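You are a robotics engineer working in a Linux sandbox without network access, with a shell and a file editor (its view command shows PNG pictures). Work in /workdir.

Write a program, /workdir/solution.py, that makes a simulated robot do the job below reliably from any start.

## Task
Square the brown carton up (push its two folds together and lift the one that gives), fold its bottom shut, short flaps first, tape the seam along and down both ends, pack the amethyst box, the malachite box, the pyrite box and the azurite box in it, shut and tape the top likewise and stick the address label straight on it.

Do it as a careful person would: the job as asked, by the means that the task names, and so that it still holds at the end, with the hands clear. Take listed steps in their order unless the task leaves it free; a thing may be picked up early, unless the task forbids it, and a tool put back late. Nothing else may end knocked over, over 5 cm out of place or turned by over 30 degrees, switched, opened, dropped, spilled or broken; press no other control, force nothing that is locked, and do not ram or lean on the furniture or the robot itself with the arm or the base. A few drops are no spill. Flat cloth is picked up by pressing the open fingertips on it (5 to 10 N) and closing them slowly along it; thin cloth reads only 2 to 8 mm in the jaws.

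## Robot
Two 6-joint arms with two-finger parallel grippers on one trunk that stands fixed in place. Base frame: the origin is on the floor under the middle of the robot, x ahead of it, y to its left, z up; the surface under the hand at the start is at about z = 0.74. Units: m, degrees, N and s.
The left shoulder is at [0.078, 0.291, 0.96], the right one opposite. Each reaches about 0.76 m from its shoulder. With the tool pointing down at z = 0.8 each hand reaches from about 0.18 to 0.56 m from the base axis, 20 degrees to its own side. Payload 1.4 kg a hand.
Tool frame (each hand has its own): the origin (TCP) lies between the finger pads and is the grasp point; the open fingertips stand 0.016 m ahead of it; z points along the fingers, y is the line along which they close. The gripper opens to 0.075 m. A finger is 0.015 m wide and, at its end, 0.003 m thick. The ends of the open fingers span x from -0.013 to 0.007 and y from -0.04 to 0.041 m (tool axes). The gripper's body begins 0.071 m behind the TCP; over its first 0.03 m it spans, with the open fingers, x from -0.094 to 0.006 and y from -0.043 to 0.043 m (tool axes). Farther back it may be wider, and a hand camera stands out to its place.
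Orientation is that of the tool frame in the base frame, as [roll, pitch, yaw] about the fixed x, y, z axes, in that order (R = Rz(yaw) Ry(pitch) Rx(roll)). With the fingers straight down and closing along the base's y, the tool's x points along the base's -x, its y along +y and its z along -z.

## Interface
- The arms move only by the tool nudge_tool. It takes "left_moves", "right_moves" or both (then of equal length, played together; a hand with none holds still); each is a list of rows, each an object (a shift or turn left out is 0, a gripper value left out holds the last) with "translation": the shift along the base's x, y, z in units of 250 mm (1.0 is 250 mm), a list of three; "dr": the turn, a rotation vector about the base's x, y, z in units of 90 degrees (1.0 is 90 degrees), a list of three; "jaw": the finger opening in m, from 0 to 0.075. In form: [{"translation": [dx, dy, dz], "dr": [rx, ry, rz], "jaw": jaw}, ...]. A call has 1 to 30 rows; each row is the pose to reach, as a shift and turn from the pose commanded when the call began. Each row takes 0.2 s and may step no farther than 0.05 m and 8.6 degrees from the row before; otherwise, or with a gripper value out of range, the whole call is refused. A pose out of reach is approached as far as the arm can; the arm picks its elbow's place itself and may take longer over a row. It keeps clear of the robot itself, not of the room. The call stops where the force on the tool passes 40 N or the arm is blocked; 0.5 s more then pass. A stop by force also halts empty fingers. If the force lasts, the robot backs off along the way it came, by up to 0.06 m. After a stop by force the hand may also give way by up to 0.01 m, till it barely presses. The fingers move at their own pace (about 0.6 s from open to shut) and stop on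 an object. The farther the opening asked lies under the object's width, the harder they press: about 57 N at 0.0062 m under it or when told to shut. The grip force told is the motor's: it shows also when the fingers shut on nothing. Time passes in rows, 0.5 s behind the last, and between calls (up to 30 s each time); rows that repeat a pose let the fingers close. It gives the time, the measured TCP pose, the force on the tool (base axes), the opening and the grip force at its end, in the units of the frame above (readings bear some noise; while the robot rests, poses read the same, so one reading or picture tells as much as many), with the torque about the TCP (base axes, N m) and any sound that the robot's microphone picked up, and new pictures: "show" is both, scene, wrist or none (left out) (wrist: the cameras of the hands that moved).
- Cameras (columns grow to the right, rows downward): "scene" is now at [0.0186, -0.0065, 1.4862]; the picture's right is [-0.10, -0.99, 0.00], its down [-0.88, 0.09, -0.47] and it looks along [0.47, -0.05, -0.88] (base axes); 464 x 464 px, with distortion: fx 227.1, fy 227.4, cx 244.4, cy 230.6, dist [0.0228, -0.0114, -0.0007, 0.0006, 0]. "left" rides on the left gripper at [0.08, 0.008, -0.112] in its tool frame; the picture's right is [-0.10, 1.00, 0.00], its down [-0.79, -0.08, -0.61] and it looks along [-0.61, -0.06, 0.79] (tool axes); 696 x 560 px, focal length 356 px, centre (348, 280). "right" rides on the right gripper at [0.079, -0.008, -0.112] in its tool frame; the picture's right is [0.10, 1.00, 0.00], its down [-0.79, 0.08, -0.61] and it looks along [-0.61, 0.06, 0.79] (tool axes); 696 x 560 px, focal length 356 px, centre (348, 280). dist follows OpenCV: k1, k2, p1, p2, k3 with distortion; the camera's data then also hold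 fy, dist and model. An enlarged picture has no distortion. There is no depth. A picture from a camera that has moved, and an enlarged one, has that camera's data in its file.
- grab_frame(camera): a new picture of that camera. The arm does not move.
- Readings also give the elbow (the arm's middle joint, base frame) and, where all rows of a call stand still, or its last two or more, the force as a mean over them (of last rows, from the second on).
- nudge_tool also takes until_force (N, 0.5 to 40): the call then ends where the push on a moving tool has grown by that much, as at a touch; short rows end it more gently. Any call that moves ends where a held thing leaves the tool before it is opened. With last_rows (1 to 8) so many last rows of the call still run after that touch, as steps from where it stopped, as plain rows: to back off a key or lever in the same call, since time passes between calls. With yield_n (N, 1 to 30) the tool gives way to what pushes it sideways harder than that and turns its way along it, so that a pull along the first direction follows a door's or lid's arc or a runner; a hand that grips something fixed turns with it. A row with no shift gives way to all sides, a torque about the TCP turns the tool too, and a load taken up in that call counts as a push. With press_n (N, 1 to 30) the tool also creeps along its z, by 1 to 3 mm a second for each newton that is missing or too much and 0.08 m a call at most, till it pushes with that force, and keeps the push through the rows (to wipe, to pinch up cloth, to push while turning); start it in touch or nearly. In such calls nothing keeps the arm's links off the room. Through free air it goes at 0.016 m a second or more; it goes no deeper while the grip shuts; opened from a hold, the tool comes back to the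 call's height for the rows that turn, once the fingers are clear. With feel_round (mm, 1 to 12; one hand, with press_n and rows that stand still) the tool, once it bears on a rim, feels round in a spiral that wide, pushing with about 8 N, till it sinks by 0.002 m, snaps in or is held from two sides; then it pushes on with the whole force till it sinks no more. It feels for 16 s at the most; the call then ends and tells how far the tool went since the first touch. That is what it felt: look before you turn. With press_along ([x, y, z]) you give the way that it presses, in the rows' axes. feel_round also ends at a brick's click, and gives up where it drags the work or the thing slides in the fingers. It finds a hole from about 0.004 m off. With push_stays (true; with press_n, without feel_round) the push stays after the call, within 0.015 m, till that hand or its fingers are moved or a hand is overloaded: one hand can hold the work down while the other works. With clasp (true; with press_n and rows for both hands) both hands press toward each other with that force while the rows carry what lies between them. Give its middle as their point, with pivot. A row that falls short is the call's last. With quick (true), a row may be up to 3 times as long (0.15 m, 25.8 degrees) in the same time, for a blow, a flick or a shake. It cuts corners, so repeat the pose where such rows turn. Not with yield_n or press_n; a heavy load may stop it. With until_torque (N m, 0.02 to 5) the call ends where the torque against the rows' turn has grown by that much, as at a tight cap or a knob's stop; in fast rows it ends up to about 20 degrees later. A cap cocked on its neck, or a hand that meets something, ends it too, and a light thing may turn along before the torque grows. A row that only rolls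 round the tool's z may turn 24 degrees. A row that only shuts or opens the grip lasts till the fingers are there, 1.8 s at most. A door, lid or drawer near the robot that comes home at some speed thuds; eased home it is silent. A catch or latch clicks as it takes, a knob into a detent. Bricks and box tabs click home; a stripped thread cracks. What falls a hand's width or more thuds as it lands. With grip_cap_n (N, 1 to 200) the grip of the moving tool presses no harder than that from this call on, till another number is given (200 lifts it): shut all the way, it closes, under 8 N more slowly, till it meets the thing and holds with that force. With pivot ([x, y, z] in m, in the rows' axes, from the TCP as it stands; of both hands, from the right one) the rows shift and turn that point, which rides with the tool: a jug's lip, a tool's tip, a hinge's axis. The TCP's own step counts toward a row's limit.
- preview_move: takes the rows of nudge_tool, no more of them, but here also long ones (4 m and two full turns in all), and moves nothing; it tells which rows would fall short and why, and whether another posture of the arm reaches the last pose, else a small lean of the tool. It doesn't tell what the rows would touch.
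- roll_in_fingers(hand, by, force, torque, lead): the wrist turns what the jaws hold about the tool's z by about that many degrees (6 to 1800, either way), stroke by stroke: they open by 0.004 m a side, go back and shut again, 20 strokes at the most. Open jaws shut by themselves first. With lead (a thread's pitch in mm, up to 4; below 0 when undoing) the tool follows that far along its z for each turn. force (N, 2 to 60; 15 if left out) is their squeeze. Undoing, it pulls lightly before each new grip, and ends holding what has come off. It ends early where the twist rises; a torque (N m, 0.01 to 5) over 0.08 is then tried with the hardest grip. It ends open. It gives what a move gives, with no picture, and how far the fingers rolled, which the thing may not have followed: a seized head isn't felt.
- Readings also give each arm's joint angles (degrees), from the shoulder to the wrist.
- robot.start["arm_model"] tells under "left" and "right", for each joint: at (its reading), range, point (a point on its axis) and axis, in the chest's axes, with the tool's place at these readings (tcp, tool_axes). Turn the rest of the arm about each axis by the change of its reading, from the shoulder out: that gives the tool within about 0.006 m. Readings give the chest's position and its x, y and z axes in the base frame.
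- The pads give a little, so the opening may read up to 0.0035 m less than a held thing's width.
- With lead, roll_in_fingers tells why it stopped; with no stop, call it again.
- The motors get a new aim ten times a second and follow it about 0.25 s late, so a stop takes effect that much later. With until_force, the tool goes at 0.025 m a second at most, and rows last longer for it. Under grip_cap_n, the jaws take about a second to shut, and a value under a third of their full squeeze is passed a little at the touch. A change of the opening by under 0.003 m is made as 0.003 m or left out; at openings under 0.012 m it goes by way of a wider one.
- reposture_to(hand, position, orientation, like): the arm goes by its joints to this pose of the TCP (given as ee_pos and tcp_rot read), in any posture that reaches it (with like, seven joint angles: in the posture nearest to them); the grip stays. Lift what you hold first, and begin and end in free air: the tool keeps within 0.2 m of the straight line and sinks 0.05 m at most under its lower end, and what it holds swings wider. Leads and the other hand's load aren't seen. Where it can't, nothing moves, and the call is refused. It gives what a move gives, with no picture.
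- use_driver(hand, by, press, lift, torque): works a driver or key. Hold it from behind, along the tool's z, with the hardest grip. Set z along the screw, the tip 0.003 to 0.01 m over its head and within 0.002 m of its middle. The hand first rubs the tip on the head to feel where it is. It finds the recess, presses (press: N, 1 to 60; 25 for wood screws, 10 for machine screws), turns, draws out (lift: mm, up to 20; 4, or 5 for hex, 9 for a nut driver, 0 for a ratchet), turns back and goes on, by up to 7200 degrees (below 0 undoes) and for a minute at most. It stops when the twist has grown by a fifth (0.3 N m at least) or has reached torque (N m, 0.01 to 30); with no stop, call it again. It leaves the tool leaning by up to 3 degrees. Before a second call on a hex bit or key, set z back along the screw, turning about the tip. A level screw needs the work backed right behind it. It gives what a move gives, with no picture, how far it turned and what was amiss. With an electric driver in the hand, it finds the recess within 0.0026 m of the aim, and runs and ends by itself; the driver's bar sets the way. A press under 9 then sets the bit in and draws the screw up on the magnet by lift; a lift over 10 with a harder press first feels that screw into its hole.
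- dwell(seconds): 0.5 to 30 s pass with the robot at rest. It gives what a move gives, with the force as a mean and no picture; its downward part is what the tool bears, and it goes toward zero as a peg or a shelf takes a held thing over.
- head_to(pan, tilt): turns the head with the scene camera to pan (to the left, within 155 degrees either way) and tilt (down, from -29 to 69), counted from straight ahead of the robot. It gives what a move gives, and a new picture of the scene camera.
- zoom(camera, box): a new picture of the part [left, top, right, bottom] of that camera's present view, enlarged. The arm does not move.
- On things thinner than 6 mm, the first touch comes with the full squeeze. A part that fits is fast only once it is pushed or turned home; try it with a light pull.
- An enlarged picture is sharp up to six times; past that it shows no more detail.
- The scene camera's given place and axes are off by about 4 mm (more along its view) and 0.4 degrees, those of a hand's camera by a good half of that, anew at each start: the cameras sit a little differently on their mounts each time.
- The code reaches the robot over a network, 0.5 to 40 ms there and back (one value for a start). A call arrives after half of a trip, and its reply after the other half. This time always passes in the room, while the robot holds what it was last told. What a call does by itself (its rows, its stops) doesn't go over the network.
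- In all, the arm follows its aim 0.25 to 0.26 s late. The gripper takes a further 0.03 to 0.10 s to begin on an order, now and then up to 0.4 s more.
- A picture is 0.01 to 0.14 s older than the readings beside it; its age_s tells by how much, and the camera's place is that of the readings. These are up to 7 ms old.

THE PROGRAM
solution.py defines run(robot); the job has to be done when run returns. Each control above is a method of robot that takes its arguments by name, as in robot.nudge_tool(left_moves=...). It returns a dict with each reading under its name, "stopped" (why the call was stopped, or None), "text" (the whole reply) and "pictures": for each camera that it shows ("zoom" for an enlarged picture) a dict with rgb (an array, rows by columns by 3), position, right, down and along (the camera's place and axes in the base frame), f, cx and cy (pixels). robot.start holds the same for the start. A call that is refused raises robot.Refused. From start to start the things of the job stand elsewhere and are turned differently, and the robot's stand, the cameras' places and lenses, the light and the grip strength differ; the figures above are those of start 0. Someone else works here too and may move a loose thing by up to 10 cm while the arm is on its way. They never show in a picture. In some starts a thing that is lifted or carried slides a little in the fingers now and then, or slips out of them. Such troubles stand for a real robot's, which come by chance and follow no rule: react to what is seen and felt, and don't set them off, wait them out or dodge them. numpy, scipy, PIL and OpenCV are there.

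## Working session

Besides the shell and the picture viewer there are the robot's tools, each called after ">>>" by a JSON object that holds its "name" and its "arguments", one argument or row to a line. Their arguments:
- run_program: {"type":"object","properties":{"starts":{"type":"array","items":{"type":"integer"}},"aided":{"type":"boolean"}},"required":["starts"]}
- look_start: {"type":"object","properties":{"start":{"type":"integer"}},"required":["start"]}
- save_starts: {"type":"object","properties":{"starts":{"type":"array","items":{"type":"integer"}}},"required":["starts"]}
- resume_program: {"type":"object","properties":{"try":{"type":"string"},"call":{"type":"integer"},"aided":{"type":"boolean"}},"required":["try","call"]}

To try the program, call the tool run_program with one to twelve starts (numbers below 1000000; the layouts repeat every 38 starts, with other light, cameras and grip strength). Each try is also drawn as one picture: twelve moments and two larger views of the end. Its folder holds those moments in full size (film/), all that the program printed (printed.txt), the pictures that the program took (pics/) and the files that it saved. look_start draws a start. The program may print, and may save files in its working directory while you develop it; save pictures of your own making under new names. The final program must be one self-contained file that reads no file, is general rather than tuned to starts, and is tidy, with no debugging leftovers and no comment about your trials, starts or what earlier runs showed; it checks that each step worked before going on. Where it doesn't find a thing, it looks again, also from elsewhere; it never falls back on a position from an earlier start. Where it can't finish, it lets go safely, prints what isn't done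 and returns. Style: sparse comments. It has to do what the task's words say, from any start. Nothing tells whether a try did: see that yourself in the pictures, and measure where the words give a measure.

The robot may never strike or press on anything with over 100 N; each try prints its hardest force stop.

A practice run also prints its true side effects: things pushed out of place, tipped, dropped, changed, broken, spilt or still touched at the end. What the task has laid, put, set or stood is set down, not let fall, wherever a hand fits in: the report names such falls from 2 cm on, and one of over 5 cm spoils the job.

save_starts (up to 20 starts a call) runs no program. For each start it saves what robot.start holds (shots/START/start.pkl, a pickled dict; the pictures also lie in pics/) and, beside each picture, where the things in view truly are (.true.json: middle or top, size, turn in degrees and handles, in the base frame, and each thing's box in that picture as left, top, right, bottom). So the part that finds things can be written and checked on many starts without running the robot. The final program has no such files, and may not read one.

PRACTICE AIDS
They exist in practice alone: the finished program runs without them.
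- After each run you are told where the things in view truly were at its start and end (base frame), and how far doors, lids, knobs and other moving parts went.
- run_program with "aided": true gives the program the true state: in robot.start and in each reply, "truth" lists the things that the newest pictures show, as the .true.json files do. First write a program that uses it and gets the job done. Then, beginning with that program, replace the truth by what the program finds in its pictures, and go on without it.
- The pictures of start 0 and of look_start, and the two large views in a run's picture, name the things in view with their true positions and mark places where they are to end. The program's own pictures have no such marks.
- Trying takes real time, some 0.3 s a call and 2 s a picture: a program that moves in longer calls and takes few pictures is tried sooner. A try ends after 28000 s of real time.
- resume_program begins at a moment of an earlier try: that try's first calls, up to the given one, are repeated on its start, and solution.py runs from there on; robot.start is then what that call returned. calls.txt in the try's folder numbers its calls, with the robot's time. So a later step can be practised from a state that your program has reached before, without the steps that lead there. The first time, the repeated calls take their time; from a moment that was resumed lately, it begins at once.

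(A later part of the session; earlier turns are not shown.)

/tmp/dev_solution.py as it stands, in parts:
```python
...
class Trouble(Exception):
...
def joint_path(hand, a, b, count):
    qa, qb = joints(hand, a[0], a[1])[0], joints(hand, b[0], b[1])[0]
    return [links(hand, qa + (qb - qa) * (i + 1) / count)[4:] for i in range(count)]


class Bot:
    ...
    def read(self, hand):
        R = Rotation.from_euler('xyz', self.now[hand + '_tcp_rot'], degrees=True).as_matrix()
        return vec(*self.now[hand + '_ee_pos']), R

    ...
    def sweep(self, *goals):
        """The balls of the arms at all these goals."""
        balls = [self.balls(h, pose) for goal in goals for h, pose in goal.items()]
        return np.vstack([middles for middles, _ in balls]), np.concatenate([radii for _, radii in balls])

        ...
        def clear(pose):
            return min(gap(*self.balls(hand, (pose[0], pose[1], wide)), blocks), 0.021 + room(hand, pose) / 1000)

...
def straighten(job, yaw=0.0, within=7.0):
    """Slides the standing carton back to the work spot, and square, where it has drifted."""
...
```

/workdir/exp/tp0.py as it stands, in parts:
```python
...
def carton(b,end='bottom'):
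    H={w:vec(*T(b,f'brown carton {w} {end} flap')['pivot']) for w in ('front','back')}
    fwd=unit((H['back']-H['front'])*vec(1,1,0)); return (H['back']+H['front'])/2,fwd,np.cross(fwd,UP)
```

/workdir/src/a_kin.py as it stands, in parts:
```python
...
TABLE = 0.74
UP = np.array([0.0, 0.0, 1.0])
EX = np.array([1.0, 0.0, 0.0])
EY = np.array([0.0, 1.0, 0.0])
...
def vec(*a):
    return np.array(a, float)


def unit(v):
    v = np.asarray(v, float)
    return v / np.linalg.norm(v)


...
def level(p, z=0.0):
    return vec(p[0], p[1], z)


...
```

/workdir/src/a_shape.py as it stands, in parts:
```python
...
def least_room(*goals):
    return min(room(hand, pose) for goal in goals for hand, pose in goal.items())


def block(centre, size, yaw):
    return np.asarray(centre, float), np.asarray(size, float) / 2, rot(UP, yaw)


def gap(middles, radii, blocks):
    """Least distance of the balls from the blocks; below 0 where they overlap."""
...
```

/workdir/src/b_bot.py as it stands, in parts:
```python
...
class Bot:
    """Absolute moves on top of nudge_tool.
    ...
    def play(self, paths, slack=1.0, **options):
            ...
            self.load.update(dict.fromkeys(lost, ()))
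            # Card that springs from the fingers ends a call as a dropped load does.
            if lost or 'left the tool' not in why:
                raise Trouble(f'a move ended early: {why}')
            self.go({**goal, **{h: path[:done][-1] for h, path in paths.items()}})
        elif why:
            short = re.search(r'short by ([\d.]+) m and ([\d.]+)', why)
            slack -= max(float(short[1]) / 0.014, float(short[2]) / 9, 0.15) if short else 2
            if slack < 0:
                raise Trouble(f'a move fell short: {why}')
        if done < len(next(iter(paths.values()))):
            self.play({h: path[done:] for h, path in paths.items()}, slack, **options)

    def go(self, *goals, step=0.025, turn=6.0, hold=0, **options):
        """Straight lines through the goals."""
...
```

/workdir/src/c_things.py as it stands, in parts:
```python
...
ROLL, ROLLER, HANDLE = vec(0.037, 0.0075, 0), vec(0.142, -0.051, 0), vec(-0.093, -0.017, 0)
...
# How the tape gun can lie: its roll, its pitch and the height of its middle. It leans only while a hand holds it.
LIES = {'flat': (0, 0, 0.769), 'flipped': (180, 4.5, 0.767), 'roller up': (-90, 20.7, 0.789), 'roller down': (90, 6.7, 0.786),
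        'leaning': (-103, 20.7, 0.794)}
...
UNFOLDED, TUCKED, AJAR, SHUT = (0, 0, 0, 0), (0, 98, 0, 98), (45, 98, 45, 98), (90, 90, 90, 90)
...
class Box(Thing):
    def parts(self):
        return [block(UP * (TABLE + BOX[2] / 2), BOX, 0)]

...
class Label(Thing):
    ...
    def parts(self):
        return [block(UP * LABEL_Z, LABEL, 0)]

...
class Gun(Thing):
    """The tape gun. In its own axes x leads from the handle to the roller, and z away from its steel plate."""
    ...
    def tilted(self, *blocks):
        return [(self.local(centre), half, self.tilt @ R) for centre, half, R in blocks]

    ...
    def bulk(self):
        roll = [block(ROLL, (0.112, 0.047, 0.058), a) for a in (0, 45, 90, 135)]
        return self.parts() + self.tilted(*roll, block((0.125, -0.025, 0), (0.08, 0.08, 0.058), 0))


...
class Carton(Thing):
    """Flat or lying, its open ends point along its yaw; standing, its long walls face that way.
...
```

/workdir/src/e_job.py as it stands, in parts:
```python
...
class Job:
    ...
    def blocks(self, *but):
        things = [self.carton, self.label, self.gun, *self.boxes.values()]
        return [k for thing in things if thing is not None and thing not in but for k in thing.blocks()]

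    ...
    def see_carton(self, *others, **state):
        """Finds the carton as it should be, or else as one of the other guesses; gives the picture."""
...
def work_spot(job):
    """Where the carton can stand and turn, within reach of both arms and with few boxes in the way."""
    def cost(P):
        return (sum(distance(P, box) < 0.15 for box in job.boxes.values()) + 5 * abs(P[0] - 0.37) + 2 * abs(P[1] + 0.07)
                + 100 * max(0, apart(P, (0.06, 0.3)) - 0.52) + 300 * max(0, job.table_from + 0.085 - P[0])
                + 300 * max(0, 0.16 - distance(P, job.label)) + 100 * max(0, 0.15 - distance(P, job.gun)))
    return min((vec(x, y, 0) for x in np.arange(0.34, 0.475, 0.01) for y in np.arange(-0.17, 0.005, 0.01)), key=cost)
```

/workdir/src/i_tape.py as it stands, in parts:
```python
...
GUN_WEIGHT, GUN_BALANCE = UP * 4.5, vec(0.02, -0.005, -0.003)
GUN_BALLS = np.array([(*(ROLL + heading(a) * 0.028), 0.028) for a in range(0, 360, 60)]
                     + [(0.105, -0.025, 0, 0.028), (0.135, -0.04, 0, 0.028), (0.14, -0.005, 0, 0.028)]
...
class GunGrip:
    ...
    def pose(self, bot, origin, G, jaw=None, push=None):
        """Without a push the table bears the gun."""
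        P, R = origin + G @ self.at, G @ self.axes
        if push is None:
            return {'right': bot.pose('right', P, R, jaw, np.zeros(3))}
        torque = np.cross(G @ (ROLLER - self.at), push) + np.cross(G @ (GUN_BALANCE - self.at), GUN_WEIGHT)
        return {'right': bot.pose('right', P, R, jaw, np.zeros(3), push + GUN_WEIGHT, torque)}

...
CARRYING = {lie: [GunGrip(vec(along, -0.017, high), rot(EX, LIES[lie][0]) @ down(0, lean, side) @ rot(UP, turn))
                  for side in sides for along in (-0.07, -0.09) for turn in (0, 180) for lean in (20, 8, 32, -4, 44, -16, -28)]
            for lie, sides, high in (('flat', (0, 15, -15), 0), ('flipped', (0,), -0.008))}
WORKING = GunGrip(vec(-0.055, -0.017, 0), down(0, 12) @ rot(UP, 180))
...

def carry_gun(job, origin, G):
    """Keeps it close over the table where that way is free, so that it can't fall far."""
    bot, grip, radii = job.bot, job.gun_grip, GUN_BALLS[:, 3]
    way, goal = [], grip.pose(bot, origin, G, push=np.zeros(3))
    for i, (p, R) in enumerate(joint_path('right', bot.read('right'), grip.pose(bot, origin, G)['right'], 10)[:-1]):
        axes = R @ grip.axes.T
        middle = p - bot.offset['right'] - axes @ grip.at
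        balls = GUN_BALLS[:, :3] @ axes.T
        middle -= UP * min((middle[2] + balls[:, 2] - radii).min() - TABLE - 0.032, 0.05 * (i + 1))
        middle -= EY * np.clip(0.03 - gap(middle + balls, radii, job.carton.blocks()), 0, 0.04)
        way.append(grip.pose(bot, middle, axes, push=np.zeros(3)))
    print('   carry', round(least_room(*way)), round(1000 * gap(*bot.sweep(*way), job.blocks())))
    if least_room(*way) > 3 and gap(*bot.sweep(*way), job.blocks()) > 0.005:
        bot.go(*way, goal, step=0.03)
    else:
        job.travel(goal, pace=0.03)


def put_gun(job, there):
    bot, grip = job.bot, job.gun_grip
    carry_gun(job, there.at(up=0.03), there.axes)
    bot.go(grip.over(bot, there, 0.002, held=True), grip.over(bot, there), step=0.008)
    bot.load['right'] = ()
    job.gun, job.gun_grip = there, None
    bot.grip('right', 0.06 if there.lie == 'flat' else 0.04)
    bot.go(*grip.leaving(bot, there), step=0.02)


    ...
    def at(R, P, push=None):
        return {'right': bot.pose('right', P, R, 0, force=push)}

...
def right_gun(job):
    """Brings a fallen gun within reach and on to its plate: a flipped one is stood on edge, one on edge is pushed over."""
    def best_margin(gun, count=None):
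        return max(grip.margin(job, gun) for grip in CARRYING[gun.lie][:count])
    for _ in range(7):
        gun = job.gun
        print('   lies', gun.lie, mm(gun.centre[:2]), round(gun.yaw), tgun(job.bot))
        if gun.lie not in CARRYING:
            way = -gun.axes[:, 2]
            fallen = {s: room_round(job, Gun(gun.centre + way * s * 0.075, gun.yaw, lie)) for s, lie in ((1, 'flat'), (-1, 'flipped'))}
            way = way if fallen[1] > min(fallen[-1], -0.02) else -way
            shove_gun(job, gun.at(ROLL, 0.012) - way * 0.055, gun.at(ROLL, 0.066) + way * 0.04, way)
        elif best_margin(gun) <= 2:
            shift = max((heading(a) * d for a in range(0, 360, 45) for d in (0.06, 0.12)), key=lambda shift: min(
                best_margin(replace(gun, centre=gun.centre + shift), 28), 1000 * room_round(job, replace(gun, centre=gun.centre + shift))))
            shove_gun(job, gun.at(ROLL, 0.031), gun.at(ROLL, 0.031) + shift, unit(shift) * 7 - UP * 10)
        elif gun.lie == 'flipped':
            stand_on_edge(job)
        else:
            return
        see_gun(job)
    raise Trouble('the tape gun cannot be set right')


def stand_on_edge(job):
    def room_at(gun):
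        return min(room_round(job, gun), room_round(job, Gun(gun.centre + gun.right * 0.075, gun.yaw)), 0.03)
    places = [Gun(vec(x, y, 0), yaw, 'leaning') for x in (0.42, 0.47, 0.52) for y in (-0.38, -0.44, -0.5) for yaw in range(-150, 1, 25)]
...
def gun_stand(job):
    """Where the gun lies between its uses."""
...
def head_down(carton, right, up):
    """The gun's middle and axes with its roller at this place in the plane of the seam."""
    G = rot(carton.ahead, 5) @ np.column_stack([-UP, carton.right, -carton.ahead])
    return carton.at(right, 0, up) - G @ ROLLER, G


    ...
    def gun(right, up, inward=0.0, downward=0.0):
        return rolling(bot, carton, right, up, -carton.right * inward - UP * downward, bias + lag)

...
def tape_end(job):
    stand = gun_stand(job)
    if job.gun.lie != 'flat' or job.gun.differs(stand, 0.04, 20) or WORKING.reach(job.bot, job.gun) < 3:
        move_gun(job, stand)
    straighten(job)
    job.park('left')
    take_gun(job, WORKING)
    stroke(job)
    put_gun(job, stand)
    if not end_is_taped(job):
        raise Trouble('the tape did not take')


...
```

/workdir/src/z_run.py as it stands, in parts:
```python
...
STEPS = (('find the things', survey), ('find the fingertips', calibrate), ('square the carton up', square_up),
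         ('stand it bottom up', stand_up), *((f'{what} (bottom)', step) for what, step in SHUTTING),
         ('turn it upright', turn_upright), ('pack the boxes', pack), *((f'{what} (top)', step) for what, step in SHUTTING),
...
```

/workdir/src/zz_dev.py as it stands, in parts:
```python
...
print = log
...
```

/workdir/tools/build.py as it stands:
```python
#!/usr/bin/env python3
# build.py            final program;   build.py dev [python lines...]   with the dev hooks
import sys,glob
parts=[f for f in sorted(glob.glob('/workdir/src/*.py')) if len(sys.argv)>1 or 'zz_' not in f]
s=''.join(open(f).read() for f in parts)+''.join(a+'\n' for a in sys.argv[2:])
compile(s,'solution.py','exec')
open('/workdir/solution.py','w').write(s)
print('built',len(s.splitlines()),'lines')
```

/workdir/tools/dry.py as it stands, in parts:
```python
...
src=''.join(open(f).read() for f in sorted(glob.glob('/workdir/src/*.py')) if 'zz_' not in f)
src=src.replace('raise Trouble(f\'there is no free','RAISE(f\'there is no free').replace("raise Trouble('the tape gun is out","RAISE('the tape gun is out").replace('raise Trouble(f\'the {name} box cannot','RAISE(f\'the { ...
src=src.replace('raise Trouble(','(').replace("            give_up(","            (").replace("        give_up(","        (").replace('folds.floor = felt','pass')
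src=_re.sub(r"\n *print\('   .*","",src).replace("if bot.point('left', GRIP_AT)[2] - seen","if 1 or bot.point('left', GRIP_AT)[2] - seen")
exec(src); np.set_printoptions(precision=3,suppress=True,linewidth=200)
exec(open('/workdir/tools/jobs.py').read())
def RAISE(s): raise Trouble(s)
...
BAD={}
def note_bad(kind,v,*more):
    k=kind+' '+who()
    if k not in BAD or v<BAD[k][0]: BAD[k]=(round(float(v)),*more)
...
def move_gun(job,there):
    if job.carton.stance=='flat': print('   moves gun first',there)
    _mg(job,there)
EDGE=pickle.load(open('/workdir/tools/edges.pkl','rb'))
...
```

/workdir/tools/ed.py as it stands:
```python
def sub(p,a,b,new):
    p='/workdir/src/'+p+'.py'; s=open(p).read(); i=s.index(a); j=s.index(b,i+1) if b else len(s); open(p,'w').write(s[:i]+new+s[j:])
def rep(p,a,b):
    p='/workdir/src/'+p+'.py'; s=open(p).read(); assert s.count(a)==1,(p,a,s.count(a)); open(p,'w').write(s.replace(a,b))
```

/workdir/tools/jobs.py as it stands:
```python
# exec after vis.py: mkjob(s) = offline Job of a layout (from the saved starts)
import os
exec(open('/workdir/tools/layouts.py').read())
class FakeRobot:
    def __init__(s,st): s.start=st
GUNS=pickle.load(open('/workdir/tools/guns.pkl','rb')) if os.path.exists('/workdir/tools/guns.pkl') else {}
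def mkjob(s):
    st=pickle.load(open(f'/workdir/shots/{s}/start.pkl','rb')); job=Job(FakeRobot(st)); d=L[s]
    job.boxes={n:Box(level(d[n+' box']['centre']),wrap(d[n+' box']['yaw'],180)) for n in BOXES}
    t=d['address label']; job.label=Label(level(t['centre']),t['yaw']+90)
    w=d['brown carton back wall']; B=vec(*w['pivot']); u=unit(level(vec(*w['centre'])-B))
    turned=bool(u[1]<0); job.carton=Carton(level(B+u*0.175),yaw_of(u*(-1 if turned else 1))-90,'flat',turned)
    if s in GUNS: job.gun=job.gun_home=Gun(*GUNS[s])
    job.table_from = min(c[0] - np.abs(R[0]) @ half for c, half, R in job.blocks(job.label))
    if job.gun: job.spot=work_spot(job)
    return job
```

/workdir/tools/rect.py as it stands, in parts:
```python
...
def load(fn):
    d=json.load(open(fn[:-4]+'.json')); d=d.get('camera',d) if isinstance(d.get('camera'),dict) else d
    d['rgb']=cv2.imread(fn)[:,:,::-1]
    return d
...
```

```bash
cd /workdir && sed -n 1,254p src/f_open.py; grep -rn "out of reach" runs/103_start6/*.txt | head -3 | cut -c1-300
```

```text
# ------------------------------------------------------ opening the carton

class Folds:
    """Fingertips at both folds of the flat carton.

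    It only gives to a push between its two layers. At the fold that stays, closed tips on the table meet that
    height; at the other, the hand leans with its fingers a little apart, one on the table and one at the fold.
    """
    JAW = 0.012

    def __init__(self, bot, carton, along, lean=26):
        self.bot, self.carton, self.along, self.lean = bot, carton, along, lean
        self.stay, self.lift = ('right', 'left') if carton.turned else ('left', 'right')
        self.side = SIDE[self.stay]
        self.across = carton.right * self.side
        self.foot = carton.place((along, 0, TABLE)) - self.across * 0.175
        self.at = {self.stay: vec(-0.003, -0.003 * self.side, 0.016), self.lift: vec(-0.003, (self.JAW / 2 + 0.003) * self.side, 0.016)}
        self.floor = {self.stay: 0.003, self.lift: 0.008}

    def points(self, angle, out=0.0):
        fold = self.foot + self.across * (0.21 + 0.14 * cos(angle) + out) + UP * 0.14 * sin(angle)
        return {self.stay: self.foot - self.across * out + UP * self.floor[self.stay], self.lift: fold + UP * self.floor[self.lift]}

    def pose(self, hand, P, side, force):
        return self.bot.pose(hand, P, down(self.carton.yaw, 0, -side * SIDE[hand]), self.JAW * (hand == self.lift), self.at[hand], force)

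    def goal(self, angle, force=0.0, out=0.0, up=0.0, bear=0.0):
        P = self.points(angle, out)
        push = unit(P[self.stay] - P[self.lift]) * force - UP * bear * 0.6 * (angle == 0)
        return {self.stay: self.pose(self.stay, P[self.stay] + UP * up, np.interp(angle, (30, 80), (26, 34)), self.across * force - UP * bear),
                self.lift: self.pose(self.lift, P[self.lift] + UP * up, self.lean, push)}

    def corner(self, angle, force, up=0.0):
        """The lifting hand alone, bearing down on its fold once that is past square."""
        push = -(UP + self.across * 0.35 * (angle < 125)) * force
        return {self.lift: self.pose(self.lift, self.points(angle)[self.lift] + UP * up, np.interp(angle, (92, 125), (self.lean, 12)), push)}

    def span(self):
        return np.linalg.norm(self.bot.point('left', self.at['left']) - self.bot.point('right', self.at['right']))

    def reach(self):
        return least_room(self.goal(0, out=0.02, up=0.04), self.goal(0, 8, bear=5), self.goal(6, 21, bear=5), self.goal(92, 4),
                          self.goal(92, out=0.025, up=0.02), self.corner(120, 6), self.corner(138, 6))


def between(a, b, t):
    return replace(a, centre=a.centre + (b.centre - a.centre) * t, yaw=a.yaw + (b.yaw - a.yaw) * t)


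def opened(flat):
    return replace(flat, centre=flat.centre + flat.right * (0.07 if flat.turned else -0.07), stance='lying')


def plan_folds(job):
    """Where the flat is best opened, and the balls that fill the room which this takes."""
    bot, flat, stand = job.bot, job.carton, gun_stand(job)
    side = -1 if flat.turned else 1
    ideal = job.spot + vec(0.02, -0.03 - 0.07 * side, 0)
    rim = dots(rectangle(0.118, 0.177, TABLE + 0.005), 0.025)[0]
    leaning = np.array([(x, (0.18 + d) * side, TABLE + d) for x in np.linspace(-0.118, 0.118, 9) for d in (0.015, 0.033, 0.055, 0.075)])

    def rate(there, along):
        folds = Folds(bot, there, along)
        clasp = Clasp(opened(there).middle, there.yaw, -22 if there.centre[0] < 0.36 else -10).goal(bot, out=0.025, up=0.03)
        card = np.vstack([between(flat, there, t).place(rim) for t in (0.35, 0.7, 1)] + [there.place(leaning)])
        middles, radii = bot.sweep(folds.goal(0, out=0.02))
        balls = np.vstack([middles, card]), np.r_[radii, np.full(len(card), -0.006)]
        reach = min(folds.reach(), least_room(clasp) + 4)
        label, gun, aside = (300 * max(0, 0.016 - gap(*balls, thing.blocks())) for thing in (job.label, job.gun, stand))
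        cost = (sum(gap(*balls, box.blocks()) < 0.012 for box in job.boxes.values())
                + label + min(gun, 1.2 + aside) + 0.3 * max(0, 10 - reach) + max(0, 4 - reach)
                + 100 * max(0, job.table_from + 0.07 - min(there.centre[0], folds.foot[0] + 0.045))
                + 4 * apart(there.centre, ideal) + 0.01 * abs(there.yaw) + 3 * abs(along) + 0.4 * (there is not flat)
                + 12 * max(0, 0.36 - there.centre[0]))
        return cost, folds, balls
    places = [flat] + [replace(flat, centre=ideal + vec(x, y, 0), yaw=yaw) for x in np.arange(-0.08, 0.061, 0.02)
                       for y in np.arange(-0.1, 0.101, 0.02) for yaw in (-12, 0, 12)]
    return min((rate(there, along) for there in places for along in (-0.035, 0)), key=lambda r: r[0])[1:]


def on_flat(bot, flat, force=np.zeros(3), up=0.0):
    """Closed fingertips on top of the flat carton."""
    goal = {}
    for h, s in SIDE.items():
        P = flat.place((-0.03, 0.075 * s, TABLE + 0.013 + up))
        more = np.clip((apart(P, (0.06, 0.3 * s)) - 0.45) * 8, 0, 1)
        lean = np.interp(P[0], (0.29, 0.38), (-12, 8)) + 12 * more
        goal[h] = bot.pose(h, P, down(0, lean, -(22 + 6 * more) * s), 0, vec(0, 0, 0.016), force)
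    return goal


def slide_flat(job, there):
    bot, flat = job.bot, job.carton
    job.travel(on_flat(bot, flat, up=0.03))
    bot.settle(*HANDS)
    press = -UP * 4
    drag = press + (there.centre - flat.centre) / max(apart(there.centre, flat.centre), 0.02) * 3.5
    bot.go(on_flat(bot, flat), on_flat(bot, flat, press), step=0.008)
    bot.go(*[on_flat(bot, between(flat, there, t), drag) for t in np.linspace(0, 1, 5)], step=0.01)
    bot.go(on_flat(bot, there, press / 2), on_flat(bot, there), on_flat(bot, there, up=0.04), step=0.01)
    job.carton = there


def come_to_folds(job):
    """Makes room, slides the flat to its place and brings the hands over its folds."""
    for _ in range(5):
        folds, balls = plan_folds(job)
        if gap(*balls, job.gun.blocks()) < min(0.012, gap(*balls, gun_stand(job).blocks()) - 0.004):
            move_gun(job, gun_stand(job))
            job.look_round()
        if clear_boxes(job, balls):
            continue
        for _ in range(3):
            if job.carton.differs(folds.carton, 0.009, 4):
                slide_flat(job, folds.carton)
            job.travel(folds.goal(0, out=0.02, up=0.06))
            job.bot.settle(*HANDS)
            job.carton, score = fit(job.look(level(job.carton.centre, 0.76), 0.55), job.carton, 0.04, 10)
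            if score < 0.42 or not job.carton.differs(folds.carton, 0.011, 5):
                break
        if score >= 0.42 and job.boxes_stay():
            return Folds(job.bot, job.carton, folds.along, (26, 24, 28, 22, 27)[job.attempt % 5])
        job.look_round()
    raise Trouble('there is no room to open the carton')


def push_open(job):
    bot, folds = job.bot, come_to_folds(job)
    stay, lift = folds.stay, folds.lift

    def give_up(why, *angles):
        bot.go(*[folds.goal(a, 6, bear=2) for a in angles], folds.goal(0), folds.goal(0, out=0.015), step=0.012)
        raise Trouble(why)
    bot.go(folds.goal(0, out=0.02, up=0.012), hold=1)
    bot.go(folds.goal(0, out=0.02, up=-0.008), step=0.007)
    felt = {h: bot.point(h, folds.at[h])[2] - TABLE for h in HANDS}
    if any(felt[h] > folds.floor[h] + 0.007 + 0.002 * job.attempt for h in HANDS):
        raise Trouble('something lies under the fingers')
    folds.floor = felt
    bot.go(folds.goal(0, 2, bear=2.5), folds.goal(0, 5, bear=3), folds.goal(0, 8, bear=5), step=0.008)
    flat = folds.span()
    for angle, force, bear in ((5, 14, 5), (6, 20 + min(job.attempt, 3), 5), (16, 17, 4), (30, 12, 3), (45, 8, 2)):
        if folds.span() < 0.312 - 0.0005 * angle:
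            give_up('a finger slipped off its fold')
        bot.go(folds.goal(angle, force, bear=bear), step=0.012, turn=4)
    if flat - folds.span() < 0.012:
        give_up('the carton did not open', 30, 15, 0)
    bot.go(*[folds.goal(angle, force, bear=2) for angle, force in ((60, 6), (75, 5), (92, 4))], step=0.012, turn=4)
    job.expect(opened(job.carton))

    # Leaned well past square for a while, the creases spring back to square.
    corner = folds.corner
    bot.go(corner(94, 9), step=0.01, hold=2)
    bot.go({stay: folds.goal(92, out=0.012)[stay]}, {stay: folds.goal(92, out=0.025, up=0.05)[stay]})
    job.park(stay)
    bot.go(corner(105, 8), corner(120, 6), corner(132, 6), corner(138, 6), step=0.012)
    bot.wait(10)
    bot.go(corner(125, 3), corner(110, 0, 0.002), corner(95, 0, 0.004), corner(85, 0, 0.008), corner(80, 0, 0.05), step=0.012)


def square_up(job):
    if job.carton.stance == 'flat':
        push_open(job)
    job.park()
    job.see_carton()


@dataclass(frozen=True, eq=False)
class Clasp:
    """Closed fingertips on both end walls.

    pitch turns the hands about the line between them. The right one is set off by askew and the left one
    against it, so that their push shears the carton.
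    """
    point: np.ndarray
    yaw: float
    pitch: float = 0.0
    askew: tuple = (0, 0, 0)

    def goal(self, bot, force=0.0, out=0.0, up=0.0, bear=0.0):
        goal, turn = {}, rot(UP, self.yaw)
        for h, s in SIDE.items():
            P = self.point + turn @ (EY * (LENGTH / 2 + 0.0025 + out) - self.askew) * s + UP * up
            goal[h] = bot.pose(h, P, turn @ rot(EY, self.pitch) @ down(0, 0, -32 * s), 0, vec(0, -0.003 * s, 0.015),
                               turn @ EY * -s * force + UP * bear)
        return goal

    def reach(self, bot):
        return least_room(self.goal(bot, out=0.035, up=0.03), self.goal(bot, out=0.025), self.goal(bot, 3.5))


def best_pitch(bot, *cartons):
    return max((-14, -6, -22, 2, 10), key=lambda pitch: min(8, *(Clasp(each.middle, each.yaw, pitch).reach(bot) for each in cartons)))


def take_by_ends(job, grip, force, **how):
    """Clasps the carton at a point that is counted from its middle."""
    def clasp():
        return Clasp(job.carton.middle + rot(UP, job.carton.yaw) @ grip, job.carton.yaw, **how)
    bot = job.bot
    job.hover(lambda: clasp().goal(bot, out=0.025), 0.03)
    bot.go(clasp().goal(bot, out=0.02))
    bot.settle(*HANDS)
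    bot.go(clasp().goal(bot), clasp().goal(bot, force), step=0.008)
    return clasp()


def let_go(bot, clasp):
    bot.go(clasp.goal(bot), clasp.goal(bot, out=0.025), step=0.01)
    bot.go(clasp.goal(bot, out=0.035, up=0.03))


def slide(job, moved, askew=(0, 0, 0)):
    pitch = best_pitch(job.bot, job.carton, moved)
    take_by_ends(job, np.zeros(3), 3, pitch=pitch, askew=askew)
    job.expect(moved)
    there = Clasp(moved.middle, moved.yaw, pitch, askew)
    job.bot.go(there.goal(job.bot, 3), step=0.01, turn=3)
    let_go(job.bot, there)
    job.see_carton()


@dataclass(frozen=True, eq=False)
class Raising:
    """The left hand, come aslant, on the upper flap at the near end of the lying carton, which it stands up there."""
    lying: Carton
    there: Carton
    aslant: float
    LEAD = 25

    def stage(self, angle, up):
        """The carton's middle and turn. Up to the hand's own lead it rises on its edge; from there on it hangs free."""
        corner = vec(self.there.middle[2] - TABLE, 0, -(WIDTH + CARD) / 2)
        t = max(0, (angle - self.LEAD) / (90 - self.LEAD))
        tipped = self.lying.middle + rot(UP, self.lying.yaw) @ (corner - rot(EY, min(angle, self.LEAD)) @ corner)
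        middle = level(tipped + (self.there.middle - tipped) * t, TABLE - (rot(EY, angle) @ corner)[2] + 0.02 + up)
        return middle, rot(UP, self.lying.yaw * (1 - t))

    def goal(self, bot, angle, up=0.0, back=0.0, jaw=None):
        middle, turn = self.stage(angle, up)
        R = turn @ rot(EY, max(angle, self.LEAD)) @ frame(heading(self.aslant), UP)
        return {'left': bot.pose('left', middle + turn @ rot(EY, angle) @ vec(-0.088, 0.025, WIDTH / 2) - R[:, 2] * back, R, jaw)}

    def reach(self, bot):
        return least_room(self.goal(bot, 0, 0, 0.075, 0.07), self.goal(bot, 0, -0.012, 0, 0.07), self.goal(bot, 92, 0.016))

    def clearance(self, blocks):
        """How far the far end keeps from the blocks on its way; hanging, it trails the hand."""
        rim = np.array([(self.there.middle[2] - TABLE, y, z) for y in np.linspace(-0.108, 0.108, 9) for z in np.linspace(-0.073, 0.073, 7)])
        stages = [(angle, *self.stage(angle, -0.005)) for angle in (0, 25, 45, 60, 75, 90)]
        return gap(np.vstack([middle + rim @ (turn @ rot(EY, angle)).T + EX * 0.025 * (angle > 45) for angle, middle, turn in stages]), 0, blocks)
```

```bash
cd /workdir && grep -rhoE "[a-z_ ]{0,12}out of reach[^:]{0,20}:" runs/*/*.txt 2>/dev/null | sort | uniq -c | sort -rn | head; python3 - <<'EOF'
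import pickle,glob
n=0
for f in sorted(glob.glob('/workdir/runs/103_start6/looks/*.pkl'))[::-1]:
    d=pickle.load(open(f,'rb'))
    k=[k for k in d['now'] if 'reach' in k]
    if k: print(k,[d['now'][x] for x in k]); break
EOF
cat tools/dry.py
```

```text
['right hand out of reach, approached as far as the arm can'] ['row 1 (row 1: joint 4 at its end (1 is at the shoulder); short by 0.007 m and 1.0 degrees)']
# dry.py [starts]: whole job on a perfect robot without pictures; reports poses near the limits and arms that touch things or each other
import sys,glob,pickle,traceback,re as _re,builtins,time
args=sys.argv[1:]; sys.argv=sys.argv[:1]
src=''.join(open(f).read() for f in sorted(glob.glob('/workdir/src/*.py')) if 'zz_' not in f)
src=src.replace('raise Trouble(f\'there is no free','RAISE(f\'there is no free').replace("raise Trouble('the tape gun is out","RAISE('the tape gun is out").replace('raise Trouble(f\'the {name} box cannot','RAISE(f\'the {name} box cannot').replace("raise Trouble('there is no room","RAISE('there is no room")
src=src.replace('raise Trouble(','(').replace("            give_up(","            (").replace("        give_up(","        (").replace('folds.floor = felt','pass')
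src=_re.sub(r"\n *print\('   .*","",src).replace("if bot.point('left', GRIP_AT)[2] - seen","if 1 or bot.point('left', GRIP_AT)[2] - seen")
exec(src); np.set_printoptions(precision=3,suppress=True,linewidth=200)
exec(open('/workdir/tools/jobs.py').read())
def RAISE(s): raise Trouble(s)
def who(): return '<'.join(f.name for f in traceback.extract_stack()[::-1] if f.name[0] not in '<_' and f.name not in ('who','go','play','main','note_bad'))[:44]
BAD={}
def note_bad(kind,v,*more):
    k=kind+' '+who()
    if k not in BAD or v<BAD[k][0]: BAD[k]=(round(float(v)),*more)
TRUE={}
_loaded=loaded
def _play(self,paths,**o):
    n=len(next(iter(paths.values())))
    for h,path in paths.items():
        w=min(path,key=lambda p:room(h,p))
        if room(h,w)<1: note_bad('reach '+h,room(h,w),np.round(joints(h,w[0],w[1])[0]).astype(int).tolist())
    if 'travel' in who():
        for i in range(0,n,2):
            b={h:self.balls(h,paths[h][i] if h in paths else self.aim[h]) for h in HANDS}
            d=(np.linalg.norm(b['left'][0][:,None]-b['right'][0],axis=2)-b['left'][1][:,None]-b['right'][1]).min()
            if d<0.005: note_bad('arms',d*1000)
            for h in paths:
                g=gap(*b[h],JOB.label.blocks()[1:]+[k for t in JOB.boxes.values() for k in t.blocks()])
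                if g<-0.001: note_bad('touch '+h,g*1000)
    for h,path in paths.items():
        self.aim[h]=path[-1][:2]
        for p in path:
            if p[2] is not None: self.now[h+'_width']=p[2]
Bot.play=_play; Bot.read=lambda s,h: s.aim[h] if hasattr(s,'aim') else (links(h,PARK)[4:]); Bot.wait=lambda s,t:None
Job.turn_head=Job.look=Job.look_from=lambda *a:None
def _see(s,*o,**st): s.carton=replace(s.carton,**st); s.others=[]
Job.see_carton=_see; Job.look_round=lambda s:(s.park(),setattr(s,"packed",[n for n in BOXES if n not in s.boxes])); Job.boxes_stay=lambda s:True; Job.find=lambda s,n,f,last,span:last
fit=lambda pic,t,*a:(t,1); fit_rim=fit; shows_box=lies_inside=wall_is_taped=lambda *a:True; flap_stands=lambda *a:False; seam_is_taped=lambda p,c,pl:len(pl)>2
find_roller=lambda pic,P:P; held_label_twist=lambda p,P,y:0; find_label=lambda *a:Label(JOB.carton.centre,-90)
find_bias=lambda *a:np.zeros(3)
class P0:
    light=yellow=np.zeros((4,4))
    def shows(s,P,*a): return np.ones(len(P),bool)
    def sample(s,im,P): return np.ones(len(P))
Job.look=lambda *a:P0()
_mg=move_gun
def move_gun(job,there):
    if job.carton.stance=='flat': print('   moves gun first',there)
    _mg(job,there)
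EDGE=pickle.load(open('/workdir/tools/edges.pkl','rb'))
def main(s,seed):
    global JOB
    job=JOB=mkjob(s); r=np.random.default_rng(seed); BAD.clear(); job.table_from=EDGE[s]+r.uniform(-0.012,0.012)
    cam=vec(*r.uniform(-0.012,0.012,2),0)
    for n in job.boxes: job.boxes[n]=replace(job.boxes[n],centre=job.boxes[n].centre-cam)
    job.carton=replace(job.carton,centre=job.carton.centre-cam); job.label=replace(job.label,centre=job.label.centre-cam)
    job.bot.offset={h:cam+vec(*r.uniform(-0.006,0.006,2),0) for h in HANDS}
    G={0:(534,-539,5),1:(516,-538,3),2:(599,-492,11),4:(459,-404,11),5:(515,-501,3),7:(479,-500,35),8:(571,-428,32),10:(564,-498,-14),12:(517,-420,35),14:(514,-523,3),17:(392,-324,4),20:(594,-474,-7),21:(589,-500,7),25:(429,-457,11),33:(520,-447,11),34:(558,-540,8),6:(350,-520,20),9:(430,-580,20),16:(360,-540,0),18:(460,-500,12),19:(450,-550,20),24:(380,-470,-10),27:(470,-440,11),29:(460,-530,18),30:(350,-520,-10),31:(470,-350,20)}
    g=G.get(s) or (1000*(EDGE[s]+r.uniform(0.15,0.33)),1000*min(r.uniform(-0.56,-0.33),job.carton.centre[1]-0.27),r.uniform(-20,35))
    job.gun=job.gun_home=Gun(vec(g[0],g[1],0)/1000,g[2]); job.label_side=-1 if job.carton.turned else 1
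    job.spot=work_spot(job); t=time.time(); head=f'{s} gun {np.round(g)} edge {EDGE[s]} spot {np.round(job.spot[:2],2)}'
    for what,step in STEPS[2:]:
        try: step(job)
        except Trouble as e: print(head,'TROUBLE',what,e); break
    print(head,f'{time.time()-t:.0f}s',*[f'\n     {k} {v}' for k,v in BAD.items()],flush=True)
for s in map(int,args or range(38)): main(s%38,s)
```

```bash
cd /workdir && python3 - <<'EOF'
exec(open('tools/ed.py').read())
rep('b_bot','''            if slack < 0:
                raise''','''            if slack < 0:
                self.aim.update({h: self.read(h) for h in paths if any(key.startswith(h + ' hand out of reach') for key in reply)})
                raise''')
rep('c_things','''        return self.parts() + self.tilted(*roll, block((0.125, -0.025, 0), (0.08, 0.08, 0.058), 0))''',
'''        plate = [block((0.015, -0.008, -0.027), (0.135, 0.08, 0.026), 0)] * (self.lie != 'flat')
        return self.parts() + self.tilted(*roll, block((0.125, -0.025, 0), (0.08, 0.08, 0.058), 0), *plate)''')
sub('i_tape','def carry_gun','def put_gun','''def carry_gun(job, origin, G):
    """Keeps it close over the table and to the right of the carton, so that it can't fall far; else it goes over all things."""
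    bot, grip, radii = job.bot, job.gun_grip, GUN_BALLS[:, 3]
    goal = grip.pose(bot, origin, G, push=np.zeros(3))
    path = joint_path('right', bot.read('right'), grip.pose(bot, origin, G)['right'], 16)[:-1]

    def detour(height, aside):
        way, least = [], np.inf
        for i, (p, R) in enumerate(path):
            axes, leeway = R @ grip.axes.T, 0.035 * min(i + 1, len(path) - i)
            middle, balls = p - bot.offset['right'] - axes @ grip.at, GUN_BALLS[:, :3] @ axes.T
            middle += UP * np.clip(height - (middle[2] + balls[:, 2] - radii).min(), -leeway, 3 * leeway)
            middle -= EY * next((d for d in np.arange(0, min(aside, leeway), 0.01)
                                 if gap(middle + balls - EY * d, radii, job.carton.blocks()) > 0.03), min(aside, leeway))
            way.append(grip.pose(bot, middle, axes, push=np.zeros(3)))
            least = min(least, gap(middle + balls, radii, job.blocks()))
        return min(least_room(*way) - 3, 1000 * min(least - 0.012, gap(*bot.sweep(*way[1:-1]), job.blocks())), 0), way
    short, way = max((detour(TABLE + height, aside) for height, aside in ((0.032, 0.1), (0.032, 0.04), (0.08, 0.06), (0.2, 0))),
                     key=lambda rated: rated[0])
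    print('   carry', round(short))
    bot.go(*way, goal, step=0.03)


''')
rep('i_tape','Gun(gun.centre + way * s * 0.075, gun.yaw, lie)','Gun(gun.centre + way * s * TUMBLE, gun.yaw, lie)')
rep('i_tape','Gun(gun.centre + gun.right * 0.075, gun.yaw)), 0.03)','Gun(gun.centre + gun.right * TUMBLE, gun.yaw)), 0.05)')
rep('i_tape','''GUN_BALLS = np''','''TUMBLE = 0.13  # how far a gun on edge gets when it is pushed over
GUN_BALLS = np''')
rep('i_tape','''        move_gun(job, stand)
    straighten(job)''','''        move_gun(job, stand)
        job.see_carton()
    straighten(job)''')
EOF
cat > tools/gundry.py <<'EOF'
# gundry.py N seed: righting and carrying of guns that lie anywhere, on a perfect robot
import sys; ARGS=sys.argv[1:]; sys.argv=sys.argv[:1]
exec(open('/workdir/tools/dry.py').read().rsplit('for s in map',1)[0].replace("src=src.replace('raise Trouble(','(')","src=src.replace(\"raise Trouble('the tape gun cannot\",\"RAISE('the tape gun cannot\").replace('raise Trouble(','(')"))
EV=[]
_p0=Bot.play
def _p1(self,paths,**o):
    if 'right' in paths:
        for p in paths['right']:
            g=gap(*self.balls('right',p),JOB.carton.blocks())
            if g<0: note_bad('carton',g*1000)
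    _p0(self,paths,**o)
Bot.play=_p1
_sh=shove_gun
def shove_gun(job,a,b,f):
    _sh(job,a,b,f); g=job.gun
    if g.lie in CARRYING: job.gun=replace(g,centre=g.centre+level(b-a)); EV.append('drag')
    else:
        w=unit(level(b-a)); job.gun=Gun(g.centre+w*0.135,g.yaw-20,'flat' if w@g.axes[:,2]<0 else 'flipped'); EV.append('push>'+job.gun.lie)
_sg=see_gun
def see_gun(job):
    _sg(job)
    if job.gun.lie=='leaning': job.gun=replace(job.gun,lie='roller up'); EV.append('edge')
_tg=take_gun
def take_gun(job,grip): EV.append('take'); _tg(job,grip)
def trial(seed):
    global JOB
    r=np.random.default_rng(seed); s=int(r.integers(38)); job=JOB=mkjob(s); BAD.clear(); EV.clear(); job.table_from=EDGE[s]
    job.gun=job.gun_home=Gun(vec(0.5,-0.5,0),10); job.spot=work_spot(job); job.boxes={}
    job.carton=Carton(job.spot,0,r.choice(['bottom up','upright']),flaps=AJAR)
    while True:
        g=Gun(vec(r.uniform(0.28,0.62),r.uniform(-0.58,-0.25),0),r.uniform(-180,180),r.choice(['flat','flipped','flipped','roller up','roller down']))
        if gap(g.at(GUN_BALLS[:,:3]),GUN_BALLS[:,3],job.carton.blocks())>0.005 and g.at(ROLL)[0]>job.table_from+0.03 and g.at(HANDLE-EX*0.06)[0]>0.18: break
    job.gun=g; t=time.time(); res='ok'
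    try: move_gun(job,gun_stand(job)); take_gun(job,WORKING); carry_gun(job,*head_down(job.carton,0.2,TABLE+0.055-job.carton.hinge)); put_gun(job,gun_stand(job))
    except Trouble as e: res='TROUBLE '+str(e)
    print(seed,g.lie,np.round(g.centre[:2],2),round(g.yaw),'edge',job.table_from,'spot',np.round(job.spot[:2],2),' '.join(EV),res,f'{time.time()-t:.0f}s',*[f'\n        {k} {v}' for k,v in BAD.items()],flush=True)
for seed in range(int(ARGS[0]),int(ARGS[1])): trial(seed)
EOF
(timeout 280 python3 tools/gundry.py 0 20 > /tmp/a.txt 2>&1 &  timeout 280 python3 tools/gundry.py 20 40 > /tmp/b.txt 2>&1; wait); cat /tmp/a.txt /tmp/b.txt | cut -c1-170
```

```text
0 flat [ 0.37 -0.57] -174 edge 0.3 spot [ 0.39 -0.07] take take ok 3s
1 flipped [ 0.6  -0.53] 162 edge 0.2 spot [ 0.37 -0.07] drag take edge push>flat take take ok 8s
2 flipped [ 0.38 -0.31] -147 edge 0.25 spot [ 0.37 -0.07] take edge push>flat take take ok 6s
3 flat [ 0.36 -0.32] 30 edge 0.2 spot [ 0.35 -0.11] take take ok 3s
4 flipped [ 0.45 -0.26] -151 edge 0.25 spot [ 0.37 -0.07] take edge push>flat take take ok 6s
5 roller down [ 0.55 -0.41] -77 edge 0.2 spot [ 0.37 -0.07] push>flipped take edge push>flat take take ok 6s
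6 flipped [ 0.4  -0.46] -45 edge 0.2 spot [ 0.37 -0.09] take edge push>flat take take ok 6s
7 flat [ 0.59 -0.32] -99 edge 0.25 spot [ 0.37 -0.07] take take ok 3s
8 roller up [ 0.62 -0.47] 104 edge 0.25 spot [ 0.37 -0.07] push>flipped take edge push>flat take take ok 6s
9 roller up [ 0.38 -0.38] 100 edge 0.2 spot [ 0.37 -0.09] push>flat take take ok 3s
10 flipped [ 0.6  -0.53] 88 edge 0.2 spot [ 0.35 -0.13] drag take edge push>flat take take ok 8s
11 flipped [ 0.45 -0.38] -170 edge 0.25 spot [ 0.37 -0.11] take edge push>flat take take ok 6s
12 flipped [ 0.6  -0.52] -115 edge 0.2 spot [ 0.37 -0.07] drag take edge push>flat take take ok 8s
13 flat [ 0.57 -0.31] -86 edge 0.35 spot [ 0.44 -0.07] take take ok 3s 
        carton carry_gun<put_gun<move_gun<move_gun<trial (-3,)
14 roller up [ 0.47 -0.33] 78 edge 0.25 spot [ 0.37 -0.11] push>flipped take edge push>flat take take ok 6s 
        carton take_gun<take_gun<stand_on_edge<right_gun<mo (-85,) 
        carton carry_gun<put_gun<stand_on_edge<right_gun<mo (-65,)
15 flipped [ 0.56 -0.47] -164 edge 0.25 spot [ 0.37 -0.07] drag take edge push>flat take take ok 8s
16 flat [ 0.43 -0.55] -55 edge 0.25 spot [ 0.37 -0.1 ] take take ok 3s
17 flat [ 0.33 -0.4 ] -47 edge 0.25 spot [ 0.37 -0.07] take take ok 3s
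18 roller down [ 0.52 -0.49] -150 edge 0.3 spot [ 0.39 -0.07] push>flat drag take take ok 5s
19 flipped [ 0.59 -0.49] -158 edge 0.3 spot [ 0.39 -0.07] drag take edge push>flat take take ok 6s 
        carton carry_gun<put_gun<stand_on_edge<right_gun<mo (-2,) 
        carton put_gun<stand_on_edge<right_gun<move_gun<mov (-2,) 
        carton grip<put_gun<stand_on_edge<right_gun<move_gu (-1,)
20 flipped [ 0.44 -0.54] 8 edge 0.3 spot [ 0.39 -0.07] take edge push>flat take take ok 6s
21 flipped [ 0.49 -0.35] -148 edge 0.2 spot [ 0.35 -0.13] take edge push>flat take take ok 6s
22 flat [ 0.35 -0.55] 55 edge 0.2 spot [ 0.35 -0.13] take take ok 3s
23 flat [ 0.5  -0.54] -139 edge 0.25 spot [ 0.37 -0.08] take take ok 3s
24 flipped [ 0.42 -0.39] 2 edge 0.3 spot [ 0.39 -0.08] take edge push>flat take take ok 6s
25 flat [ 0.32 -0.51] 96 edge 0.2 spot [ 0.37 -0.11] take take ok 3s
26 roller up [ 0.36 -0.56] 77 edge 0.3 spot [ 0.39 -0.07] push>flat take take ok 4s
27 flipped [ 0.39 -0.54] -64 edge 0.2 spot [ 0.34 -0.14] take edge push>flat take take ok 6s
28 flat [ 0.58 -0.33] -168 edge 0.2 spot [ 0.37 -0.07] take take ok 3s
29 flipped [ 0.45 -0.41] -85 edge 0.25 spot [ 0.37 -0.07] take edge push>flat take take ok 6s
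30 flipped [ 0.43 -0.55] 33 edge 0.25 spot [ 0.37 -0.07] take edge push>flat take take ok 6s
31 roller down [ 0.61 -0.48] 33 edge 0.25 spot [ 0.37 -0.1 ] push>flat take take ok 4s
32 roller up [ 0.47 -0.46] -64 edge 0.3 spot [ 0.39 -0.07] push>flat take take ok 3s
33 flipped [ 0.47 -0.28] -88 edge 0.3 spot [ 0.39 -0.07] drag take edge push>flat take take ok 8s 
        carton travel<travel<take_gun<take_gun<stand_on_edg (-1,) 
        carton take_gun<take_gun<stand_on_edge<right_gun<mo (-1,) 
        carton grip<take_gun<take_gun<stand_on_edge<right_g (-1,) 
        carton carry_gun<put_gun<stand_on_edge<right_gun<mo (-2,) 
        carton put_gun<stand_on_edge<right_gun<move_gun<mov (-2,) 
        carton grip<put_gun<stand_on_edge<right_gun<move_gu (-1,)
34 flat [ 0.58 -0.5 ] 54 edge 0.35 spot [ 0.44 -0.05] take take ok 3s
35 roller down [ 0.56 -0.28] 113 edge 0.25 spot [ 0.37 -0.11] push>flat take take ok 4s 
        carton shove_gun<shove_gun<right_gun<move_gun<move_ (-5,) 
        carton take_gun<take_gun<move_gun<move_gun<trial (-39,) 
        carton carry_gun<put_gun<move_gun<move_gun<trial (-28,)
36 roller down [ 0.42 -0.29] -35 edge 0.3 spot [ 0.39 -0.08] push>flipped take edge push>flat take take ok 6s
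37 flipped [ 0.5  -0.56] 73 edge 0.2 spot [ 0.37 -0.11] take edge push>flat take take ok 6s
38 flat [ 0.36 -0.34] 48 edge 0.2 spot [ 0.34 -0.13] take take ok 3s
39 roller up [ 0.46 -0.54] -70 edge 0.25 spot [ 0.37 -0.07] push>flat take take ok 3s
```

```bash
cd /workdir && python3 tools/build.py dev "LAST=9; FORCE='096_start6/ck_08.pkl'"; sed -n 520,540p runs/096_start17/calls.txt; grep -n "left the tool" runs/096_start17/log.txt | head -3
```

```text
built 2551 lines
520 932.9 s grab_frame
521 934.4 s nudge_tool
522 935.1 s nudge_tool
523 936.2 s nudge_tool
524 938.4 s nudge_tool
525 939.7 s nudge_tool
526 944.1 s nudge_tool
527 944.8 s nudge_tool
528 946.3 s nudge_tool
529 947.6 s nudge_tool
530 948.4 s nudge_tool
531 951.1 s nudge_tool
532 951.8 s nudge_tool
533 951.8 s zoom
534 952.7 s nudge_tool
535 952.7 s zoom
536 952.7 s zoom
537 952.8 s zoom
538 954.1 s head_to
539 954.1 s zoom
540 954.2 s zoom
106:  TROUBLE: a move ended early: stopped in row 20 (right hand): the held thing left the tool; the commanded pose is now the measured one
```

>>> {"name": "resume_program", "arguments": {
  "try": "096_start6",
  "call": 311,
  "aided": true
}}

```text
start 6: the program ran to its end; ended at 1038 s after 261 calls; force stops 0; side effects: none; picture: runs/104_start6/film.png
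truly, at the start (base frame, m): brown carton middle [0.313, -0.12, 0.742], turned -81.0 degrees; amethyst box middle [0.19, 0.047, 0.757], turned -79.0 degrees; brown carton inside top [0.272, -0.126, 0.813], turned -81.0 degrees; malachite box middle [0.204, 0.197, 0.757], turned 155.0 degrees; pyrite box middle [0.31, 0.086, 0.757], turned 56.0 degrees; azurite box middle [0.32, 0.24, 0.757], turned 73.0 degrees; address label middle [0.469, 0.095, 0.815], turned -102.0 degrees; brown carton left wall middle [0.308, -0.085, 0.748], turned to 2.0 degrees (shut 90.0, open 0.0); brown carton left bottom flap middle [0.229, -0.097, 0.748], turned to 0.0 degrees (shut 90.0, open 0.0); brown carton front bottom flap middle [0.23, -0.132, 0.742], turned to 0.0 degrees (shut 90.0, open 0.0); brown carton left top flap middle [0.387, -0.073, 0.748], turned to 0.0 degrees (shut 90.0, open 0.0); brown carton front top flap middle [0.396, -0.107, 0.742], turned to 0.0 degrees (shut 90.0, open 0.0); brown carton back wall middle [0.334, -0.258, 0.751], turned to 178.0 degrees (shut 90.0, open 0.0); brown carton back bottom flap middle [0.251, -0.27, 0.751], turned to 0.0 degrees (shut 90.0, open 0.0); label feeder middle [0.494, 0.089, 0.777], turned -102.0 degrees; brown carton back top flap middle [0.417, -0.246, 0.751], turned to 0.0 degrees (shut 90.0, open 0.0)
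truly, at the end (base frame, m): brown carton middle [0.428, -0.108, 0.859], turned 87.0 degrees; amethyst box middle [0.419, 0.229, 0.757], turned -3.0 degrees; brown carton inside top [0.356, -0.104, 0.901], turned 87.0 degrees; malachite box middle [0.204, 0.197, 0.757], turned 155.0 degrees; pyrite box middle [0.31, 0.086, 0.757], turned 56.0 degrees; azurite box middle [0.32, 0.24, 0.757], turned 73.0 degrees; address label middle [0.469, 0.095, 0.815], turned -102.0 degrees; brown carton left wall middle [0.351, -0.214, 0.859], turned to 92.6 degrees (shut 90.0, open 0.0); brown carton left bottom flap middle [0.351, -0.18, 0.895], turned to 103.2 degrees (shut 90.0, open 0.0); red tape gun middle [0.444, -0.514, 0.769], turned 43.0 degrees; brown carton left top flap middle [0.351, -0.214, 0.779], turned to 1.4 degrees (shut 90.0, open 0.0); brown carton back wall middle [0.284, -0.108, 0.859], turned to 87.4 degrees (shut 90.0, open 0.0); brown carton back bottom flap middle [0.32, -0.109, 0.907], turned to 90.7 degrees (shut 90.0, open 0.0); brown carton back top flap middle [0.284, -0.108, 0.775], turned to 0.2 degrees (shut 90.0, open 0.0); brown carton front bottom flap middle [0.392, -0.106, 0.907], turned to 90.6 degrees (shut 90.0, open 0.0)
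truly, parts that move: brown carton left wall turns from 90 (shut) to 0 (open) degrees: 2 at the start, 2 to 92.6 on the way, 92.6 at the end; brown carton left bottom flap turns from 90 (shut) to 0 (open) degrees: 0 at the start, 0 to 103.2 on the way, 103.2 at the end; brown carton front bottom flap turns from 90 (shut) to 0 (open) degrees: 0 at the start, 0 to 90.7 on the way, 90.6 at the end; brown carton left top flap turns from 90 (shut) to 0 (open) degrees: 0 at the start, -0.4 to 1.5 on the way, 1.4 at the end; brown carton front top flap turns from 90 (shut) to 0 (open) degrees: 0 at the start, 0 to 0.9 on the way, 0.9 at the end; brown carton back wall turns from 90 (shut) to 0 (open) degrees: 178 at the start, 87.4 to 178 on the way, 87.4 at the end; brown carton back bottom flap turns from 90 (shut) to 0 (open) degrees: 0 at the start, 0 to 90.7 on the way, 90.7 at the end; brown carton back top flap turns from 90 (shut) to 0 (open) degrees: 0 at the start, -0.1 to 1 on the way, 0.2 at the end
```

```bash
cd /workdir && grep -v " see " runs/104_start6/log.txt | cut -c1-200 | tail -40
```

```text
== 8 tape_end t=588.1
   lies flipped [325 -448] 82 G[324 -437 767]y81t176
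   edge 15.6 [420 -500] -150 [-70 -17 -8] [-0.47  0.    0.88]
   gun 0.68 [-2 -11 0] -2
   carry 0
   lies roller up [416 -494] 209 G[416 -476 789]y-152t90
   lies flat [373 -364] -172 G[371 -351 769]y-173t0
   gun 0.77 [0 -4 -11] -1
   carry 0
   gun 0.78 [4 -5 -6] 2
   carry 0
   touch [51 49 41 35 28 24 25]
   roller [14 -2 0] [9 2 9]
  TROUBLE: a move ended early: stopped in row 14 (right hand): the held thing left the tool; the commanded pose is now the measured one
   lies flat [387 -487] 83 G[387 -475 769]y81t0
   gun 0.7 [-1 -3 -8] -2
   carry 0
   gun 0.79 [1 -3 -5] 2
   carry 0
   touch [51 51 40 35 29 24 25]
   roller [17 -2 0] [12 2 9]
   carry 0
  TROUBLE: a move ended early: stopped in row 11 (right hand): the held thing left the tool; the commanded pose is now the measured one
   lies roller up [502 -328] 155 G[501 -317 789]y155t90
   lies roller up [485 -370] 170 G[485 -359 789]y170t90
   lies roller up [482 -408] 183 G[481 -390 789]y-180t90
   lies flat [489 -291] 161 G[489 -278 769]y160t0
   gun 0.75 [5 -2 -6] -1
   carry -16
   gun 0.78 [2 -4 -4] 0
   carry 0
   touch [46 44 36 30 24 24 25]
   roller [17 -3 0] [12 2 9]
   carry 0
   wall 0.008 -0.002 ..##############################...................
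   seam 0.61 0.62 0.63 0.64 0.65 0.66 0.66 0.68
end 1038.0 C[356 -108 859] y87 t90 W93 B103/?/91/91 T1/?/?/0
```

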